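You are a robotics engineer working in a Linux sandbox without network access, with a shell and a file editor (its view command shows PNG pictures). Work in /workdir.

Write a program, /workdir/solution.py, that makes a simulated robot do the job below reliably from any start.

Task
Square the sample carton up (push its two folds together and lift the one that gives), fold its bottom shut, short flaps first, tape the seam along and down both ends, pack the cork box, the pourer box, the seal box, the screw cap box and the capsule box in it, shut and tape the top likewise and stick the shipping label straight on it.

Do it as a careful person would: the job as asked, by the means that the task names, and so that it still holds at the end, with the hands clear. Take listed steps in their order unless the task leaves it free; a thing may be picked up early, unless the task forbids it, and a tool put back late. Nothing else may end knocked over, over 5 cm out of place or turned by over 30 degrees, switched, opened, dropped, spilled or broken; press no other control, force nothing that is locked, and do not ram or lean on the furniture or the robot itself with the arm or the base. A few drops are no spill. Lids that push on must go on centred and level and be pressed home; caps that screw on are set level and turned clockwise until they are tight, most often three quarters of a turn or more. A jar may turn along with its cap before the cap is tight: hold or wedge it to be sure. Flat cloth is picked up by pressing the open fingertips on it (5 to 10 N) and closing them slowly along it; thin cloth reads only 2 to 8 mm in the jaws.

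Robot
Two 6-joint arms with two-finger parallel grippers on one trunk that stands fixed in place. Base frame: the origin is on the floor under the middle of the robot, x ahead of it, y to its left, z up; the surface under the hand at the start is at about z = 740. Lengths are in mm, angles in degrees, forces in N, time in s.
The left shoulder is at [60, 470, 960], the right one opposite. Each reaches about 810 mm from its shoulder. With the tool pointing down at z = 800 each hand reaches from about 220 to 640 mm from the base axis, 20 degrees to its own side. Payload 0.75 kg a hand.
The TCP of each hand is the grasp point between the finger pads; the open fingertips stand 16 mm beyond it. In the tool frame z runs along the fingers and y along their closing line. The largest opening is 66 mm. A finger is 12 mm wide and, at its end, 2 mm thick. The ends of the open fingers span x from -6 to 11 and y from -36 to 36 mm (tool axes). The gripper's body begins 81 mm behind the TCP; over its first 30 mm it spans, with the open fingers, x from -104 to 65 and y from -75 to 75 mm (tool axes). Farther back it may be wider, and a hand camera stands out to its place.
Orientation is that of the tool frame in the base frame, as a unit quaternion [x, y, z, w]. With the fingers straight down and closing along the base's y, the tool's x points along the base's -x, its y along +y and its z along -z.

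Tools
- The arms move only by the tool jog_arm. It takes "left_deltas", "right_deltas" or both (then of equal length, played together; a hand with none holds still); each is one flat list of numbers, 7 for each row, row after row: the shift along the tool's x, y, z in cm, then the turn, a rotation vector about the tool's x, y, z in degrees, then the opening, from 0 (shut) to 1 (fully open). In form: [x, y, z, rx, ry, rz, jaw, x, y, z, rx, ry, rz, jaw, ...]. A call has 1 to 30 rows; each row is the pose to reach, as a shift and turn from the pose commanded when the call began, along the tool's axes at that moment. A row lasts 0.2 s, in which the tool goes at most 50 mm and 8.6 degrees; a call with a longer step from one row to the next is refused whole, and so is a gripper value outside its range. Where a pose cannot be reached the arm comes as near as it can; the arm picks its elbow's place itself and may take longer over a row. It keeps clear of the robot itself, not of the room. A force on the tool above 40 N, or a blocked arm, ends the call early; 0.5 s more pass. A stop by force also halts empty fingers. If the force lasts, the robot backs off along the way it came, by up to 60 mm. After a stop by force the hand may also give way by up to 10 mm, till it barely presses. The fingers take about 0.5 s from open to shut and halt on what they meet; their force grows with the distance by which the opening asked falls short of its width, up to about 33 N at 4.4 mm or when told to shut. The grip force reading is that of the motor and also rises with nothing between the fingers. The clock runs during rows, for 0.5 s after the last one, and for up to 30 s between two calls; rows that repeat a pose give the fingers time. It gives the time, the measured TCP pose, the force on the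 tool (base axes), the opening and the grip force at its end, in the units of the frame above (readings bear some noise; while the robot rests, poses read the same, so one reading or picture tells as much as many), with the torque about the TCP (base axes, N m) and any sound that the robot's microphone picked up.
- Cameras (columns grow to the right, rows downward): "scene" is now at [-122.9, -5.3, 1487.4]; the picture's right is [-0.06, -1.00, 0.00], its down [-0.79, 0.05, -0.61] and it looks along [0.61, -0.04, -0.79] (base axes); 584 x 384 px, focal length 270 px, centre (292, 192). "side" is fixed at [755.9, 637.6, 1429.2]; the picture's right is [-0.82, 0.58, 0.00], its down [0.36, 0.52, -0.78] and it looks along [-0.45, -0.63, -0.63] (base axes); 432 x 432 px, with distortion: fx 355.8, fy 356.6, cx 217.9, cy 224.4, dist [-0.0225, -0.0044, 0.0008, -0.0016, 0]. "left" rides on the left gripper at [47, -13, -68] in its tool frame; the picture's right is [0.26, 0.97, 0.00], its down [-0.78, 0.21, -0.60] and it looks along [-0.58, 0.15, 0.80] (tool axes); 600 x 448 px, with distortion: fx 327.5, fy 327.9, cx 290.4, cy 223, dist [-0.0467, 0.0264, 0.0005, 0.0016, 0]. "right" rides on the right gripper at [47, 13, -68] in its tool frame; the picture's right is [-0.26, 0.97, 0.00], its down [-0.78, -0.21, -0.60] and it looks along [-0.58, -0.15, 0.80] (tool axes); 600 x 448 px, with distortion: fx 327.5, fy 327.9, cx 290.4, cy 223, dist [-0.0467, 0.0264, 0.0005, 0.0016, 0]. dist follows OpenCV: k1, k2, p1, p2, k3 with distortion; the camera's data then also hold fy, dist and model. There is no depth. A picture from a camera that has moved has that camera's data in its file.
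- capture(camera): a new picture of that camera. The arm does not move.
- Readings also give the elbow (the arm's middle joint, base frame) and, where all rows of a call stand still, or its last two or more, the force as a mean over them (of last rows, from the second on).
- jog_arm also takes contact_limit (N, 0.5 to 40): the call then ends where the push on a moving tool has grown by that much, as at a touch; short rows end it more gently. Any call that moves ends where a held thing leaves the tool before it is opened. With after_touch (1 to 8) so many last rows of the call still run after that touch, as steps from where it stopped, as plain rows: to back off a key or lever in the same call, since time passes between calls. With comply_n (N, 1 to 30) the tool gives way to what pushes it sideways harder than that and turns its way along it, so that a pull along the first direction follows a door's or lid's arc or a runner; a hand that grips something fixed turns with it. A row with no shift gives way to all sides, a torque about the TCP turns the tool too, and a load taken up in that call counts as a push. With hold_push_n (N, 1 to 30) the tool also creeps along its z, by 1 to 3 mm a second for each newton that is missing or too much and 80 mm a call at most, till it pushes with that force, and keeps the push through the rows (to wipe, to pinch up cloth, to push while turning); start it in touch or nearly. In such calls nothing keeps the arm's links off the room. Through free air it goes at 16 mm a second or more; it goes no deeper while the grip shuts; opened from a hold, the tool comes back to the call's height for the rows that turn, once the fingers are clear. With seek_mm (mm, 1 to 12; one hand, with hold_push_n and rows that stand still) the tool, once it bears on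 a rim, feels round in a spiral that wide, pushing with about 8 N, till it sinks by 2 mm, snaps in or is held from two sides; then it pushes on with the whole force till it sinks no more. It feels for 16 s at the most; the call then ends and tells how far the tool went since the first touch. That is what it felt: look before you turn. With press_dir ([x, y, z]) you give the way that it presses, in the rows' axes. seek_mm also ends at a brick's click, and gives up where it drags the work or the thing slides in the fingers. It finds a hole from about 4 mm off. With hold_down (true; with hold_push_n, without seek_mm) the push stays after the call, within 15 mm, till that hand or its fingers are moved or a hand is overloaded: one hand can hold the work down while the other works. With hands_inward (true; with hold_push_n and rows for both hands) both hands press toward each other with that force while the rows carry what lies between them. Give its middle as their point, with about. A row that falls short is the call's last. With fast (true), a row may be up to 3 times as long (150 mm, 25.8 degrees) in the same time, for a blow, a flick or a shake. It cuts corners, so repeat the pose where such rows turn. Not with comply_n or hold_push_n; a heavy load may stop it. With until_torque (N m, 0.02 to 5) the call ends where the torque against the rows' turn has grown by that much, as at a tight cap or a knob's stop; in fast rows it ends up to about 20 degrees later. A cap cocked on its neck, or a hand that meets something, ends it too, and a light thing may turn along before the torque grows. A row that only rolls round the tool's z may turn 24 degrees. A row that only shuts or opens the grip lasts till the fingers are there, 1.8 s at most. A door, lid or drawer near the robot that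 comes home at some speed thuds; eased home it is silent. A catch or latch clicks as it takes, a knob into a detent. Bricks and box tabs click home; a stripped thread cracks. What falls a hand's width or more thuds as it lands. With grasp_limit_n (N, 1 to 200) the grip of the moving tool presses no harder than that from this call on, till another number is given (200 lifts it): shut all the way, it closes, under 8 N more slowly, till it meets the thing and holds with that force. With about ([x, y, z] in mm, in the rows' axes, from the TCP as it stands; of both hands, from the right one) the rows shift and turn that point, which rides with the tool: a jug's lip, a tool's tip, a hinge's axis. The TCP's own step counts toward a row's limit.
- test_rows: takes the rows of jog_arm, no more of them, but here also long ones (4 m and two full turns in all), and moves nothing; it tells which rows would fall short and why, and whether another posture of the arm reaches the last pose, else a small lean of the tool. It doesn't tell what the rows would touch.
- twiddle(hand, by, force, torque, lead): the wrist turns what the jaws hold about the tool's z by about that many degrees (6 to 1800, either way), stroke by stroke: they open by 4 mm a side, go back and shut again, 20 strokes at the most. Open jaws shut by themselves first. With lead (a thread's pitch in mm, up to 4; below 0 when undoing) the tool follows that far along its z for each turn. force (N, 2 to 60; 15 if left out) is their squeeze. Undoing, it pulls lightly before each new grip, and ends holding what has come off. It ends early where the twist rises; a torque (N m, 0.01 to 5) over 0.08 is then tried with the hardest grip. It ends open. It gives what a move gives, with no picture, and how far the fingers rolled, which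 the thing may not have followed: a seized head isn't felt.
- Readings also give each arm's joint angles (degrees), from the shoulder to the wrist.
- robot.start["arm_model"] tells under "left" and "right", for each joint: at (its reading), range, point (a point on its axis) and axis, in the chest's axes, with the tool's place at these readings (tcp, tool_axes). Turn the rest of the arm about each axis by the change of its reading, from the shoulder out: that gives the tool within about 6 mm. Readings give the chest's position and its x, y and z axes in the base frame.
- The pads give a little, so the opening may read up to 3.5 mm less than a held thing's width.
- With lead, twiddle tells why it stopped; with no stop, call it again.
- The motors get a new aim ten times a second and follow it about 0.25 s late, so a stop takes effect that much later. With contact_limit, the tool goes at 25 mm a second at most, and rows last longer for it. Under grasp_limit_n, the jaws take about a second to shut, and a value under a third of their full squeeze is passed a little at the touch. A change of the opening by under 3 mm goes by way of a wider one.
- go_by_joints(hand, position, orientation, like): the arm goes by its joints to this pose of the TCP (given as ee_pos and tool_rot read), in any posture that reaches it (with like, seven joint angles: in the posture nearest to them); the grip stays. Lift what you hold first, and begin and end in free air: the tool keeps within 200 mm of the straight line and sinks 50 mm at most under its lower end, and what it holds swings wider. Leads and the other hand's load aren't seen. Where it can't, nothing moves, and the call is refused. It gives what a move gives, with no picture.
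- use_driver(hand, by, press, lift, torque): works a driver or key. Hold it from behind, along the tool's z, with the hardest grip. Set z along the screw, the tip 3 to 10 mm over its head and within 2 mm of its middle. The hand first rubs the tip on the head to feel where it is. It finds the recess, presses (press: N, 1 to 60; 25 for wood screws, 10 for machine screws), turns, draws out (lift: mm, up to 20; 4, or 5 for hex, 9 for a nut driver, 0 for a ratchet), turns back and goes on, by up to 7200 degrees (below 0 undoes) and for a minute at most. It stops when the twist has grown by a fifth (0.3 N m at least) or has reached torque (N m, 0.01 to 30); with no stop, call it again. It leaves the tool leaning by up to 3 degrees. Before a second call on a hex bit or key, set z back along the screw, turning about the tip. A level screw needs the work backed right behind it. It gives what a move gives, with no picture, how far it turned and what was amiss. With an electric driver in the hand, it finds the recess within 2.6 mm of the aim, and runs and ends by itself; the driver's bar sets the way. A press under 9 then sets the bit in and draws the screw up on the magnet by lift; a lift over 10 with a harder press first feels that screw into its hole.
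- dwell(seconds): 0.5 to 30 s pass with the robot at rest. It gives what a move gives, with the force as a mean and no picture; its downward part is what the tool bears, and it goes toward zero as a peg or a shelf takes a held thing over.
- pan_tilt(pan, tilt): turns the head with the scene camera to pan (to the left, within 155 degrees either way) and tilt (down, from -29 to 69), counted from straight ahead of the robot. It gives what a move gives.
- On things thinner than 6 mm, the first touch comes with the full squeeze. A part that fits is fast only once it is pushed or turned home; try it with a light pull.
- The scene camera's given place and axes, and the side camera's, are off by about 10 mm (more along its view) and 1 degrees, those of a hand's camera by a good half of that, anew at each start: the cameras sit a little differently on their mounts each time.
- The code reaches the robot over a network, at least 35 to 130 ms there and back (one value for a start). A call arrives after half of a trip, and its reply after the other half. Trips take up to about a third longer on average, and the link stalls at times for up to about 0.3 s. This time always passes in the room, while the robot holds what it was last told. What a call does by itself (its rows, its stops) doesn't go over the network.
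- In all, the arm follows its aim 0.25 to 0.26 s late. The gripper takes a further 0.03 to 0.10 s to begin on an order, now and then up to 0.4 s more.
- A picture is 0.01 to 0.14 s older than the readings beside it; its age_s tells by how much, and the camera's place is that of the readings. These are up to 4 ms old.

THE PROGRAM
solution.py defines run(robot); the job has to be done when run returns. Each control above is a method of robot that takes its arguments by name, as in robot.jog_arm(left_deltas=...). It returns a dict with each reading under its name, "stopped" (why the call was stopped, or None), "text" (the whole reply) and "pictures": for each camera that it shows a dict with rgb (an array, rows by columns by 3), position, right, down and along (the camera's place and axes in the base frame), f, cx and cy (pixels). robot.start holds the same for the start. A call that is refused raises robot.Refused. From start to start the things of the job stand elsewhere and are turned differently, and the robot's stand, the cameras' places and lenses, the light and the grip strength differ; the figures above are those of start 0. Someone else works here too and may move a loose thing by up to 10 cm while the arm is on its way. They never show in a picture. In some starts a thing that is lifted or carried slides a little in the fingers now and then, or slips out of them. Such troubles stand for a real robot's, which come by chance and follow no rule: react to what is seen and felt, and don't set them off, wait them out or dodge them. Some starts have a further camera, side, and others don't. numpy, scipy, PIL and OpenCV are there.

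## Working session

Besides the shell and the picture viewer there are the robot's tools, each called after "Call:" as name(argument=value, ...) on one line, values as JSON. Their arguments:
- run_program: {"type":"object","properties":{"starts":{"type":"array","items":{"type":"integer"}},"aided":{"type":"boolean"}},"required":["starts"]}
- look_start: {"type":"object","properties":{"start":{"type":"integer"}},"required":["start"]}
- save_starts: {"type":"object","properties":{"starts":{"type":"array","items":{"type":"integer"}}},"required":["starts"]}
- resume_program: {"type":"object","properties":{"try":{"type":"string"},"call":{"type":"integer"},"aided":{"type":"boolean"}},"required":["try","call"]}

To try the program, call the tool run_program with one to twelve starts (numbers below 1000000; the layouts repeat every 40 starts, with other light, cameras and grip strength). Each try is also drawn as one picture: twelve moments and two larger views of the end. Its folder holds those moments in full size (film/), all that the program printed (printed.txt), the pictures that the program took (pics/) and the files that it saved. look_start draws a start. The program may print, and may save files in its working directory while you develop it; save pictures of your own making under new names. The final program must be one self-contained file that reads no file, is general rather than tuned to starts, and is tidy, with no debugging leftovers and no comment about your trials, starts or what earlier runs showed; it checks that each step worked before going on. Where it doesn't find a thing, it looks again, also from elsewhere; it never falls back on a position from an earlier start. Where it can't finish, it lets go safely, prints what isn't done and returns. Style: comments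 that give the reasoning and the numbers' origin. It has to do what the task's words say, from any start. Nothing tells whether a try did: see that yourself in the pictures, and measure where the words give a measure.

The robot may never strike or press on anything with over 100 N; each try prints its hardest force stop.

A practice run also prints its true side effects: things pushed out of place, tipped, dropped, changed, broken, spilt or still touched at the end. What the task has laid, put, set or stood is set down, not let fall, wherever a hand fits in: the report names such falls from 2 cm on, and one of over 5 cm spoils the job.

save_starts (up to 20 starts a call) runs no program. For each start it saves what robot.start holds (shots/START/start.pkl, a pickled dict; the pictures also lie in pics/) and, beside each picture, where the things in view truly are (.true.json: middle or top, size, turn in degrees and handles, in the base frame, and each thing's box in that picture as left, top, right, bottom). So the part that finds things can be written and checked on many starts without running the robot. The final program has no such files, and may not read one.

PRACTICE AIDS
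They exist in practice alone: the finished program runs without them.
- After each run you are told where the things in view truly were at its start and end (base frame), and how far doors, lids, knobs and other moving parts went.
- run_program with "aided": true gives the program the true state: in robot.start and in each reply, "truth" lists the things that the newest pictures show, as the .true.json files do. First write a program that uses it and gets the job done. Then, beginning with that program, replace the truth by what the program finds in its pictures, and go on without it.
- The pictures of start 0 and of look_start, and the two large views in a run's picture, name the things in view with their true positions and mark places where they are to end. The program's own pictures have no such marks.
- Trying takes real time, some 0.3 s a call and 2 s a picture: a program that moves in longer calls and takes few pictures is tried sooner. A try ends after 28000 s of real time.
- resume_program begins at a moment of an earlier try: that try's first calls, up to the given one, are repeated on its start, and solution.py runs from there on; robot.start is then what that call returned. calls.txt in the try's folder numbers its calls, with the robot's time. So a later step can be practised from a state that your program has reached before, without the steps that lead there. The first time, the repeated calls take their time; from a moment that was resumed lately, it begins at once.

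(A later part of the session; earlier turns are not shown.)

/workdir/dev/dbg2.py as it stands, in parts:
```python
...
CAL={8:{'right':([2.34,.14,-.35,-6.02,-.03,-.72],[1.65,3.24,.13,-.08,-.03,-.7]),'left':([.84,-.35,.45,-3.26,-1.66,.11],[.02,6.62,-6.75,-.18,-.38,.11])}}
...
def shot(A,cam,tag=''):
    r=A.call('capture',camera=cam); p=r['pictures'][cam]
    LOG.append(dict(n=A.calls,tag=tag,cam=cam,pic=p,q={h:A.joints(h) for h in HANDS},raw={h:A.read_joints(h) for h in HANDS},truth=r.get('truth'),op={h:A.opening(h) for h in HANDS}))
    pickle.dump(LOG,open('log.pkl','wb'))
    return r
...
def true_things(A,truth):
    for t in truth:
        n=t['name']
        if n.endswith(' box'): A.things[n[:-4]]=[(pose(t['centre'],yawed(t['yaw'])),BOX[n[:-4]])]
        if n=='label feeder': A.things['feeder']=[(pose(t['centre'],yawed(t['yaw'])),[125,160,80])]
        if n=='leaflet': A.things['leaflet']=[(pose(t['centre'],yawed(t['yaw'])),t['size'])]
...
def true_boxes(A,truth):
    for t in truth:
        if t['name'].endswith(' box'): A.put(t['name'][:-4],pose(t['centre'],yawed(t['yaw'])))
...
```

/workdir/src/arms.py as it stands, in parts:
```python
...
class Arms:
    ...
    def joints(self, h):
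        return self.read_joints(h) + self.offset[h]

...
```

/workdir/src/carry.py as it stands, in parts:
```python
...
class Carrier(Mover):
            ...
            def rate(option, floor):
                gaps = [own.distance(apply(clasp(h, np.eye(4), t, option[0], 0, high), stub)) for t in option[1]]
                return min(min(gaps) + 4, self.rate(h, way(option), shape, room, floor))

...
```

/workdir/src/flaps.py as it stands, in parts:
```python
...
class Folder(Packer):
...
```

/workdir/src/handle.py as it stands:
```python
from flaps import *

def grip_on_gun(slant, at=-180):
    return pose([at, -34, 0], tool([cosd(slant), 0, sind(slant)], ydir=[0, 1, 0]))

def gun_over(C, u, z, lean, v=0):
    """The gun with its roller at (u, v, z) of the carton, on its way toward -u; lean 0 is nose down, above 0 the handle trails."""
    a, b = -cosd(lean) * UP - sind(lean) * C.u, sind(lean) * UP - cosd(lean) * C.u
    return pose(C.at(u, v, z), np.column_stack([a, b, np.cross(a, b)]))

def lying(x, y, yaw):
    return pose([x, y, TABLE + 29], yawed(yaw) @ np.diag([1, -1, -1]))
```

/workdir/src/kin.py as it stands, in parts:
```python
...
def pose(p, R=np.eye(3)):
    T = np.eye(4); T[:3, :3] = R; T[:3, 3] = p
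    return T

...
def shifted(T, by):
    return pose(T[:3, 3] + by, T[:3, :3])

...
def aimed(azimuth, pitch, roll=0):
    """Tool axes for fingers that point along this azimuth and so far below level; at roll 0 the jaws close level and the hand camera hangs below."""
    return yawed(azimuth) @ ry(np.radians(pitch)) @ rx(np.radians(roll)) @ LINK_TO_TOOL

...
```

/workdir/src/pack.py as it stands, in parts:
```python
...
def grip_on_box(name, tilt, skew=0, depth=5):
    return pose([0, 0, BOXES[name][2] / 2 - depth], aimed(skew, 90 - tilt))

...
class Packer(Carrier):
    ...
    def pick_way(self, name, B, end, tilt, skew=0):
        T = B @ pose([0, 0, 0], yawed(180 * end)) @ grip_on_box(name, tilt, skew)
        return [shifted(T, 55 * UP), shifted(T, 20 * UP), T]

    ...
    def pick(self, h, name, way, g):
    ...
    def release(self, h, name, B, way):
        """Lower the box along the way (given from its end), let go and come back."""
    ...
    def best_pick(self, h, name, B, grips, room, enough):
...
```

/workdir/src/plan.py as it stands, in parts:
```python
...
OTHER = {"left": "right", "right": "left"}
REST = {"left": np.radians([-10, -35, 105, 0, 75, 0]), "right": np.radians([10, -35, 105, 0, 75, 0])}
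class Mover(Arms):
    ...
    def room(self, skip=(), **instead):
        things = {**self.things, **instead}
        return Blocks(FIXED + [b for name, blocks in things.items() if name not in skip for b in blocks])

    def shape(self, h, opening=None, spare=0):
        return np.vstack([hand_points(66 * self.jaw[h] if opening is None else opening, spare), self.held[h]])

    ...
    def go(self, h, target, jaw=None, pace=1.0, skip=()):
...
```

View /workdir/tmp/a.png

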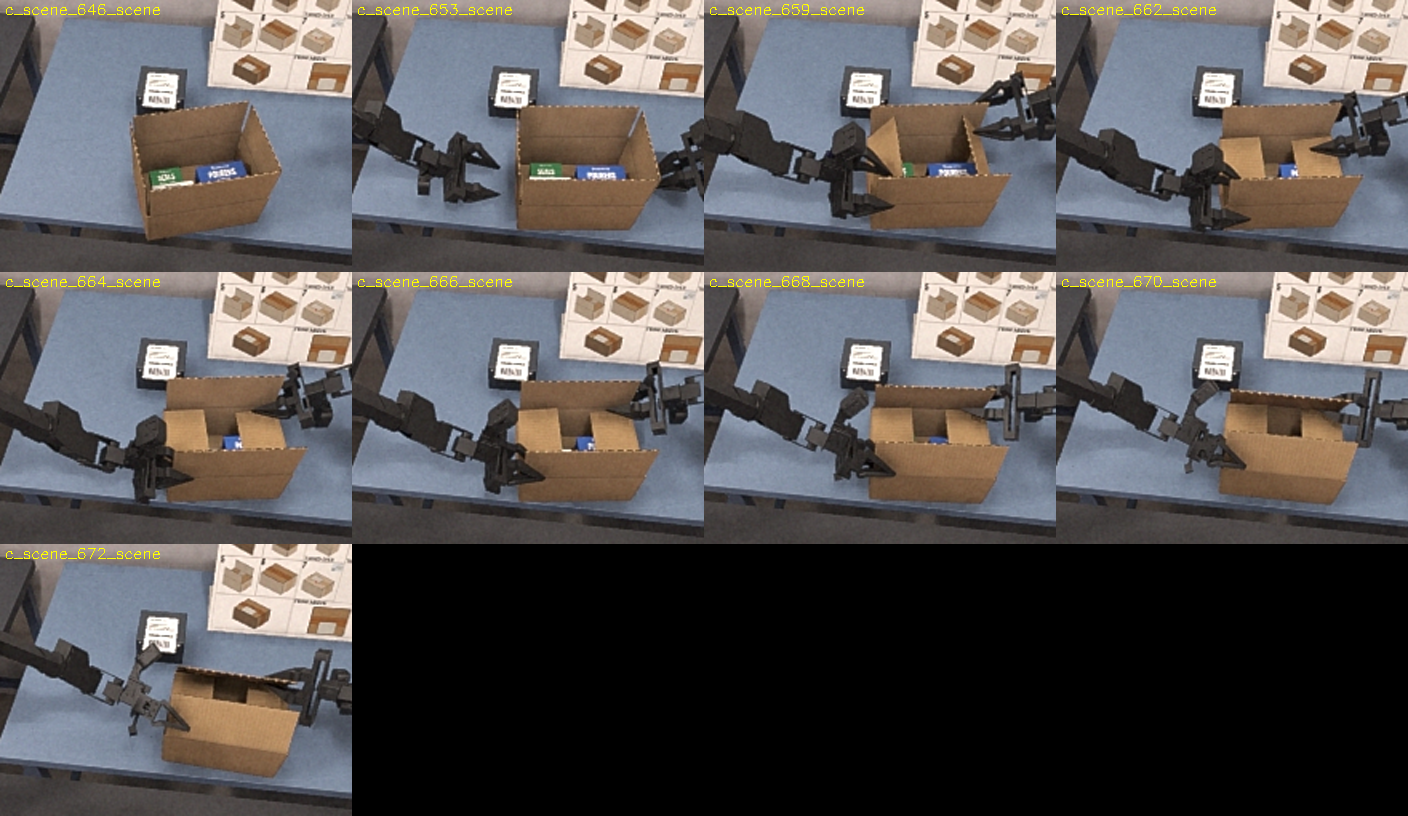

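```bash
cd /workdir
cat > solution.py <<'E'
import sys; sys.path[:0]=['/workdir/dev']
from dbg2 import *
from handle import *
def run(robot):
    A=Folder(robot); A.boxes={}
    for h in HANDS: A.offset[h]=np.radians(CAL[8][h][0]); A.goal[h]=A.joints(h)
    r=shot(A,'scene'); true_things(A,r['truth']); true_boxes(A,r['truth'])
    rng=np.random.default_rng(1)
    for h,n in (('left','capsule'),('right','cork')):
        A.go(OTHER[h],REST[OTHER[h]])
        v,g=A.best_pick(h,n,A.boxes[n],[(e,t) for t in (0,15,30,42) for e in (0,1)],A.room([n]),8); print(v,g)
        way=[shifted(T,-10*UP) for T in A.pick_way(n,A.boxes[n],*g)]
        A.pick(h,n,way,grip_on_box(n,g[1],depth=15)); room=A.room(); k=0
        while k<45:
            T=pose([rng.uniform(250,480),SIDE[h]*rng.uniform(-150,330)*-1*-1 if h=='right' and False else -SIDE[h]*rng.uniform(-60,330),rng.uniform(830,1000)],aimed(SIDE[h]*rng.uniform(-10,130),rng.uniform(10,100),rng.uniform(-180,180)))
            if A.rate(h,[T],A.shape(h),room,14,A.goal[OTHER[h]])<14 or np.abs(ik(h,T)-A.goal[h]).max()>1.3: continue
            try: A.go(h,T)
            except Stuck as e: print(e); continue
            shot(A,h,n); k+=1
        A.release(h,n,A.boxes[n],way[::-1])
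E
```

```text
(no output)
```

Call:
run_program(starts=[8], aided=true)

```text
start 8: the program ran to its end; ended at 340 s after 209 calls; force stops 0; side effects: none; picture: runs/050_start8/film.png
truly, at the start (base frame, mm): sample carton middle [445.0, -165.0, 742.0], turned -90.0 degrees; cork box middle [326.0, 32.0, 759.0], turned -162.0 degrees; sample carton inside top [400.0, -165.0, 828.0], turned -90.0 degrees; pourer box middle [420.0, 50.0, 760.0], turned -93.0 degrees; seal box middle [342.0, 160.0, 757.0], turned -141.0 degrees; screw cap box middle [372.0, 253.0, 758.0], turned -11.0 degrees; capsule box middle [498.0, 204.0, 760.0], turned -21.0 degrees; shipping label middle [605.0, 60.0, 815.0], turned -90.0 degrees; sample carton left bottom flap middle [355.0, -130.0, 749.0], turned to 0.0 degrees (shut 90.0, open 0.0); sample carton front bottom flap middle [351.0, -165.0, 742.0], turned to 0.0 degrees (shut 90.0, open 0.0); sample carton left wall middle [445.0, -130.0, 749.0], turned to 2.0 degrees (shut 90.0, open 0.0); sample carton left top flap middle [535.0, -130.0, 749.0], turned to 0.0 degrees (shut 90.0, open 0.0); sample carton back bottom flap middle [351.0, -335.0, 752.0], turned to 0.0 degrees (shut 90.0, open 0.0); sample carton front top flap middle [539.0, -165.0, 742.0], turned to 0.0 degrees (shut 90.0, open 0.0); sample carton back wall middle [445.0, -335.0, 752.0], turned to 178.0 degrees (shut 90.0, open 0.0); sample carton right bottom flap middle [355.0, -370.0, 745.0], turned to -0.0 degrees (shut 90.0, open 0.0)
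truly, at the end (base frame, mm): sample carton middle [445.0, -165.0, 742.0], turned -90.0 degrees; cork box middle [329.0, 33.0, 759.0], turned -162.0 degrees; sample carton inside top [400.0, -165.0, 828.0], turned -90.0 degrees; pourer box middle [420.0, 50.0, 760.0], turned -93.0 degrees; seal box middle [342.0, 160.0, 757.0], turned -141.0 degrees; screw cap box middle [372.0, 253.0, 758.0], turned -11.0 degrees; capsule box middle [502.0, 205.0, 760.0], turned -22.0 degrees; shipping label middle [605.0, 60.0, 815.0], turned -90.0 degrees; sample carton left bottom flap middle [355.0, -130.0, 749.0], turned to 0.0 degrees (shut 90.0, open 0.0); sample carton front bottom flap middle [351.0, -165.0, 742.0], turned to 0.0 degrees (shut 90.0, open 0.0); sample carton left wall middle [445.0, -130.0, 749.0], turned to 2.0 degrees (shut 90.0, open 0.0); sample carton left top flap middle [535.0, -130.0, 749.0], turned to 0.0 degrees (shut 90.0, open 0.0); sample carton front top flap middle [539.0, -165.0, 742.0], turned to 0.0 degrees (shut 90.0, open 0.0); label feeder middle [631.0, 60.0, 777.0], turned -90.0 degrees; sample carton back bottom flap middle [351.0, -335.0, 752.0], turned to 0.0 degrees (shut 90.0, open 0.0); sample carton back wall middle [445.0, -335.0, 752.0], turned to 178.0 degrees (shut 90.0, open 0.0)
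truly, parts that move: sample carton left bottom flap turns from 90 (shut) to 0 (open) degrees: 0 at the start, 0 to 0 on the way, 0 at the end; sample carton front bottom flap turns from 90 (shut) to 0 (open) degrees: 0 at the start, 0 to 0 on the way, 0 at the end; sample carton left wall turns from 90 (shut) to 0 (open) degrees: 2 at the start, 2 to 2 on the way, 2 at the end; sample carton left top flap turns from 90 (shut) to 0 (open) degrees: 0 at the start, 0 to 0 on the way, 0 at the end; sample carton back bottom flap turns from 90 (shut) to 0 (open) degrees: 0 at the start, 0 to 0 on the way, 0 at the end; sample carton front top flap turns from 90 (shut) to 0 (open) degrees: 0 at the start, 0 to 0 on the way, 0 at the end; sample carton back wall turns from 90 (shut) to 0 (open) degrees: 178 at the start, 178 to 178 on the way, 178 at the end; sample carton right bottom flap turns from 90 (shut) to 0 (open) degrees: -0 at the start, -0 to -0 on the way, -0 at the end
16.0 (0, 0)
12.21581537345196 (1, 15)
```

```bash
cd /workdir; ls; wc -l src/*.py dev/*.py
```

```text
ck
dev
pics
runs
shots
solution.py
src
start0
tmp
tools
  157 src/arms.py
   95 src/body.py
   62 src/carry.py
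   63 src/flaps.py
   12 src/handle.py
  118 src/kin.py
  135 src/pack.py
  122 src/plan.py
   59 dev/arm0.py
  154 dev/arms.py
   55 dev/body.py
   30 dev/cam0.py
   88 dev/dbg.py
   93 dev/dbg2.py
   89 dev/kin.py
 1332 total
```

```bash
cd /workdir; cat src/kin.py src/arms.py
```

```text
import numpy as np
from scipy.spatial.transform import Rotation as Rot

UP = np.array([0.0, 0.0, 1.0])
SHOULDER = {"left": np.array([60.0, 470.0, 960.0]), "right": np.array([60.0, -470.0, 960.0])}
UPPER, FORE, HAND = 305.85, 300.0, 199.7
BEND = np.radians(11.23)
LOW = np.radians([-175, -104, 2, -175, 4, -175])
HIGH = np.radians([175, 70, 178, 175, 126, 175])
MIRROR = {"left": np.array([-1, 1, 1, -1, 1, -1]), "right": np.ones(6)}

def unit(v):
    v = np.asarray(v, float)
    return v / np.linalg.norm(v)

def turn(axis, deg):
    return Rot.from_rotvec(unit(axis) * np.radians(deg)).as_matrix()

def rx(a):
    c, s = np.cos(a), np.sin(a); return np.array([[1, 0, 0], [0, c, -s], [0, s, c]])
def ry(a):
    c, s = np.cos(a), np.sin(a); return np.array([[c, 0, s], [0, 1, 0], [-s, 0, c]])
def rz(a):
    c, s = np.cos(a), np.sin(a); return np.array([[c, -s, 0], [s, c, 0], [0, 0, 1]])

def pose(p, R=np.eye(3)):
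    T = np.eye(4); T[:3, :3] = R; T[:3, 3] = p
    return T

def tool(zdir, ydir=None, xdir=None):
    z = unit(zdir)
    if ydir is None: ydir = np.cross(z, xdir)
    y = unit(np.asarray(ydir, float) - z * (np.asarray(ydir, float) @ z))
    return np.column_stack([np.cross(y, z), y, z])

LINK_TO_TOOL = np.array([[0, 0, 1.0], [0, 1.0, 0], [-1.0, 0, 0]])

def fk(hand, q, full=False):
    R1 = rz(q[0]); R2 = R1 @ ry(q[1])
    s = SHOULDER[hand]
    e = s + R2 @ np.array([np.sin(BEND), 0, np.cos(BEND)]) * UPPER
    R3 = R2 @ ry(q[2] - np.pi / 2)
    w = e + R3[:, 0] * FORE
    R4 = R3 @ rx(q[3]); R5 = R4 @ ry(q[4]); R6 = R5 @ rx(q[5])
    T = pose(w + R6[:, 0] * HAND, R6 @ LINK_TO_TOOL)
    if not full: return T
    return T, np.array([s, s, e, w, w, w]), np.array([UP, R1[:, 1], R2[:, 1], R3[:, 0], R4[:, 1], R5[:, 0]])

def jac(hand, q):
    T, P, A = fk(hand, q, True)
    return np.vstack([np.cross(A, T[:3, 3] - P).T, A.T])

def wrist(hand, T):
    return T[:3, 3] - HAND * T[:3, 2] - SHOULDER[hand]

def ik(hand, T):
    w = wrist(hand, T)
    q0 = np.arctan2(w[1], w[0]); r = np.hypot(w[0], w[1]); d = np.hypot(r, w[2])
    if not 100 < d < UPPER + FORE - 2: return None
    a = np.arccos((UPPER**2 + d * d - FORE**2) / (2 * UPPER * d))
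    b = np.arccos((UPPER**2 + FORE**2 - d * d) / (2 * UPPER * FORE))
    q1 = np.arctan2(r, w[2]) - a - BEND
    q2 = np.pi - b + BEND
    M = (rz(q0) @ ry(q1 + q2 - np.pi / 2)).T @ T[:3, :3] @ LINK_TO_TOOL.T
    return np.array([q0, q1, q2, np.arctan2(M[1, 0], -M[2, 0]), np.arccos(np.clip(M[0, 0], -1, 1)), np.arctan2(M[0, 1], M[0, 2])])

def margin(q):
    return np.degrees(min((q - LOW).min(), (HIGH - q).min()))

def q_of(hand, angles):
    return np.radians(np.delete(np.asarray(angles, float), 2)) * MIRROR[hand]

def angles_of(hand, q):
    return np.insert(np.degrees(q * MIRROR[hand]), 2, 0.0).tolist()

def gap(A, B):
    return np.linalg.norm(A[:3, 3] - B[:3, 3]), np.degrees(Rot.from_matrix(A[:3, :3].T @ B[:3, :3]).magnitude())

def blend(A, B, f):
    v = Rot.from_matrix(A[:3, :3].T @ B[:3, :3]).as_rotvec()
    return pose(A[:3, 3] + f * (B[:3, 3] - A[:3, 3]), A[:3, :3] @ Rot.from_rotvec(f * v).as_matrix())

def shifted(T, by):
    return pose(T[:3, 3] + by, T[:3, :3])

def backed(T, by):
    return shifted(T, -by * T[:3, 2])

def swung(T, point, axis, deg):
    return pose(point, turn(axis, deg)) @ pose(-np.asarray(point)) @ T

def apply(T, P):
    return np.asarray(P, float) @ T[:3, :3].T + T[:3, 3]

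def inv(T):
    return pose(-T[:3, 3] @ T[:3, :3], T[:3, :3].T)

def sind(a):
    return np.sin(np.radians(a))

def cosd(a):
    return np.cos(np.radians(a))

def wrap(a, period=360):
    return (a + period / 2) % period - period / 2

def heading(v):
    return np.degrees(np.arctan2(v[1], v[0]))

def yawed(deg):
    return rz(np.radians(deg))

def aimed(azimuth, pitch, roll=0):
    """Tool axes for fingers that point along this azimuth and so far below level; at roll 0 the jaws close level and the hand camera hangs below."""
    return yawed(azimuth) @ ry(np.radians(pitch)) @ rx(np.radians(roll)) @ LINK_TO_TOOL

def tip_at(point, R, x=2.5, y=0):
    return pose(np.asarray(point) - R @ [x, y, 16], R)
from kin import *
from collections import namedtuple
from itertools import product

HANDS = ("left", "right")
STIFF = np.array([90.0, 128.0, 90.0, 20.0, 25.0, 10.0])
RUB = np.radians([0.08, 0.23, 0.22, 0.12, 0.13, 0.12])

Row = namedtuple("Row", "goal way sent jaw push")

class Stuck(Exception):
    pass

def sag(hand, q):
    T, P, A = fk(hand, q, True)
    lever = lambda v, j: np.cross(v, UP) @ A[j]
    up, fore, z = unit(P[2] - P[0]), unit(P[3] - P[2]), T[:3, 2]
    return np.radians([0, 0.81 * lever(up, 1) + 0.72 * lever(fore, 1) + 0.14 * lever(z, 1),
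                       0.33 * lever(fore, 2) + 0.15 * lever(z, 2), 0.5 * lever(z, 3), 0.2 * lever(z, 4), 0])

class Arms:
    def __init__(self, robot):
        self.robot, self.last, self.calls = robot, robot.start, 0
        self.offset = {h: np.zeros(6) for h in HANDS}
        self.goal = {h: self.joints(h) for h in HANDS}
        self.sent = {h: fk(h, self.goal[h]) for h in HANDS}
        self.way = {h: np.zeros(6) for h in HANDS}
        self.trim = {h: np.zeros(6) for h in HANDS}
        self.load = {h: None for h in HANDS}
        self.push = {h: np.zeros(3) for h in HANDS}
        self.point = {h: np.array([0, 0, 16.0]) for h in HANDS}
        self.jaw = {h: 1.0 for h in HANDS}

    def call(self, name, **kw):
        self.calls += 1
        reply = getattr(self.robot, name)(**kw)
        if "left_ee_pos" in reply:
            self.last = reply
        return reply

    def read_joints(self, h):
        q = q_of(h, self.last[h + "_joint angles"])
        err = np.r_[self.last[h + "_ee_pos"] - fk(h, q)[:3, 3], 0, 0, 0]
        J = jac(h, q) * np.array([1, 1, 1, 500, 500, 500])[:, None]
        return q + np.linalg.solve(J.T @ J + 2e4 * np.eye(6), J.T @ err)

    def joints(self, h):
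        return self.read_joints(h) + self.offset[h]

    def tcp(self, h):
        return fk(h, self.joints(h))

    def want(self, h):
        return fk(h, self.goal[h])

    def opening(self, h):
        return self.last[h + "_opening"]

    def command(self, h, q, way, push):
        R, J = fk(h, q)[:3, :3], jac(h, q)
        bend = sag(h, q)
        weight, at = self.load[h] or (0, np.zeros(3))
        for force, point in ((weight * UP, at), (push, self.point[h])):
            bend = bend + J.T @ np.r_[force, np.cross(R @ point, force)] * 1e-3 / STIFF
        return fk(h, q - self.offset[h] + self.trim[h] + bend + way * (RUB + 0.42 * np.abs(bend)))

    def play(self, paths, jaws=None, hold=0, pushes=None, **opts):
        """paths: hand -> true joint angles, row by row; jaws and pushes: hand -> one value, or one for each row."""
        jaws, pushes = jaws or {}, pushes or {}
        hands = [h for h in HANDS if h in paths or h in jaws or h in pushes]
        rows = {h: [] for h in hands}
        last = {h: Row(self.goal[h], self.way[h], self.sent[h], self.jaw[h], self.push[h]) for h in hands}
        lists = {h: (paths.get(h) or [self.goal[h]], np.atleast_1d(jaws.get(h, self.jaw[h])), np.atleast_2d(pushes.get(h, self.push[h]))) for h in hands}
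        for i in range(max(len(values) for h in hands for values in lists[h]) + hold):
            new = {}
            for h in hands:
                q, jaw, push = (values[min(i, len(values) - 1)] for values in lists[h])
                way = np.clip(last[h].way + (q - last[h].goal) / np.radians(0.12), -1, 1)
                new[h] = Row(q, way, self.command(h, q, way, push), float(jaw), push)
            parts = max(int(np.ceil(max(d / 48, a / 8.3, 1e-6))) for d, a in (gap(last[h].sent, new[h].sent) for h in hands))
            for h, f in product(hands, np.arange(1, parts + 1) / parts):
                rows[h].append(new[h]._replace(goal=last[h].goal + f * (new[h].goal - last[h].goal), sent=blend(last[h].sent, new[h].sent, f)))
            last = new
        for a in range(0, len(rows[hands[0]]), 30):
            deltas = {}
            for h in hands:
                steps = [(inv(self.sent[h]) @ row.sent, row.jaw) for row in rows[h][a:a + 30]]
                deltas[h + "_deltas"] = [float(x) for D, jaw in steps for x in (*D[:3, 3] / 10, *Rot.from_matrix(D[:3, :3]).as_rotvec(degrees=True), jaw)]
            reply = self.call("jog_arm", **deltas, **opts)
            for h in hands:
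                self.goal[h], self.way[h], self.sent[h], self.jaw[h], self.push[h] = rows[h][a:a + 30][-1]
            self.report(reply)
            if reply["stopped"]:
                for h in hands:
                    self.way[h], self.push[h] = np.zeros(6), np.zeros(3)
                    self.resync(h)
                return reply["stopped"]

    def resync(self, h):
        self.goal[h], self.trim[h] = self.joints(h), np.zeros(6)
        self.sent[h] = self.command(h, self.goal[h], self.way[h], self.push[h])

    def report(self, reply):
        extra = [l for l in reply["text"].split("\n") if not l.startswith(("t:", "left_", "left joints", "right_", "right joints", "chest", "head", "stops so", "stopped in"))]
        if extra or reply["stopped"]:
            print("call", self.calls, reply["stopped"], extra)

    def line(self, ways, step=25.0, deg=7.0):
        """ways: hand -> list of poses (equal lengths)."""
        paths = {h: [] for h in ways}
        prev = {h: self.want(h) for h in ways}
        q = {h: self.goal[h] for h in ways}
        for i in range(len(next(iter(ways.values())))):
            n = max(int(np.ceil(max(d / step, a / deg, 1e-3))) for d, a in (gap(prev[h], ways[h][i]) for h in ways))
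            for h in ways:
                for k in range(1, n + 1):
                    T = blend(prev[h], ways[h][i], k / n)
                    nxt = ik(h, T)
                    if nxt is None or margin(nxt - self.offset[h]) < -1 or np.abs(nxt - q[h]).max() > 0.9:
                        raise Stuck(f"the {h} hand cannot reach {T[:3, 3].round()} {np.degrees(q[h]).round()}")
                    q[h] = nxt
                    paths[h].append(nxt)
                prev[h] = ways[h][i]
        return paths

    def move(self, step=25.0, deg=7.0, jaws=None, hold=0, opts={}, **ways):
        ways = {h: [w] if np.ndim(w) == 2 else list(w) for h, w in ways.items()}
        return self.play(self.line(ways, step, deg) if ways else {}, jaws, hold, **opts)

    def trace(self, h, stops, step=10.0, deg=5.0, hold=0):
        """Follow (pose, push) stops with one hand; the push changes evenly between them, by 3 N a row at most."""
        path, pushes, T, F = [], [], self.want(h), self.push[h]
        for T2, F2 in stops:
            d, a = gap(T, T2)
            n = int(np.ceil(max(d / step, a / deg, np.linalg.norm(F2 - F) / 3, 1e-3)))
            path += [self.joints_for(h, blend(T, T2, k / n)) for k in range(1, n + 1)]
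            pushes += list(np.linspace(F, F2 * np.ones(3), n + 1)[1:])
            T, F = T2, pushes[-1]
        return self.play({h: path}, hold=hold, pushes={h: pushes})

    def joints_for(self, h, T):
        q = ik(h, T)
        if q is None or margin(q - self.offset[h]) < -1:
            raise Stuck(f"the {h} hand cannot reach {T[:3, 3].round()}")
        return q

    def grip(self, hold=3, opts={}, **jaws):
        return self.play({}, jaws, hold, **opts)

    def settle(self, *hands, tol=1.0):
        for _ in range(3):
            off = [h for h in hands if gap(self.tcp(h), self.want(h))[0] > tol]
            if not off:
                return
            for h in off:
                self.trim[h] = self.trim[h] + 0.8 * (self.goal[h] - self.joints(h))
            self.play({h: [self.goal[h]] for h in off}, hold=1)
```

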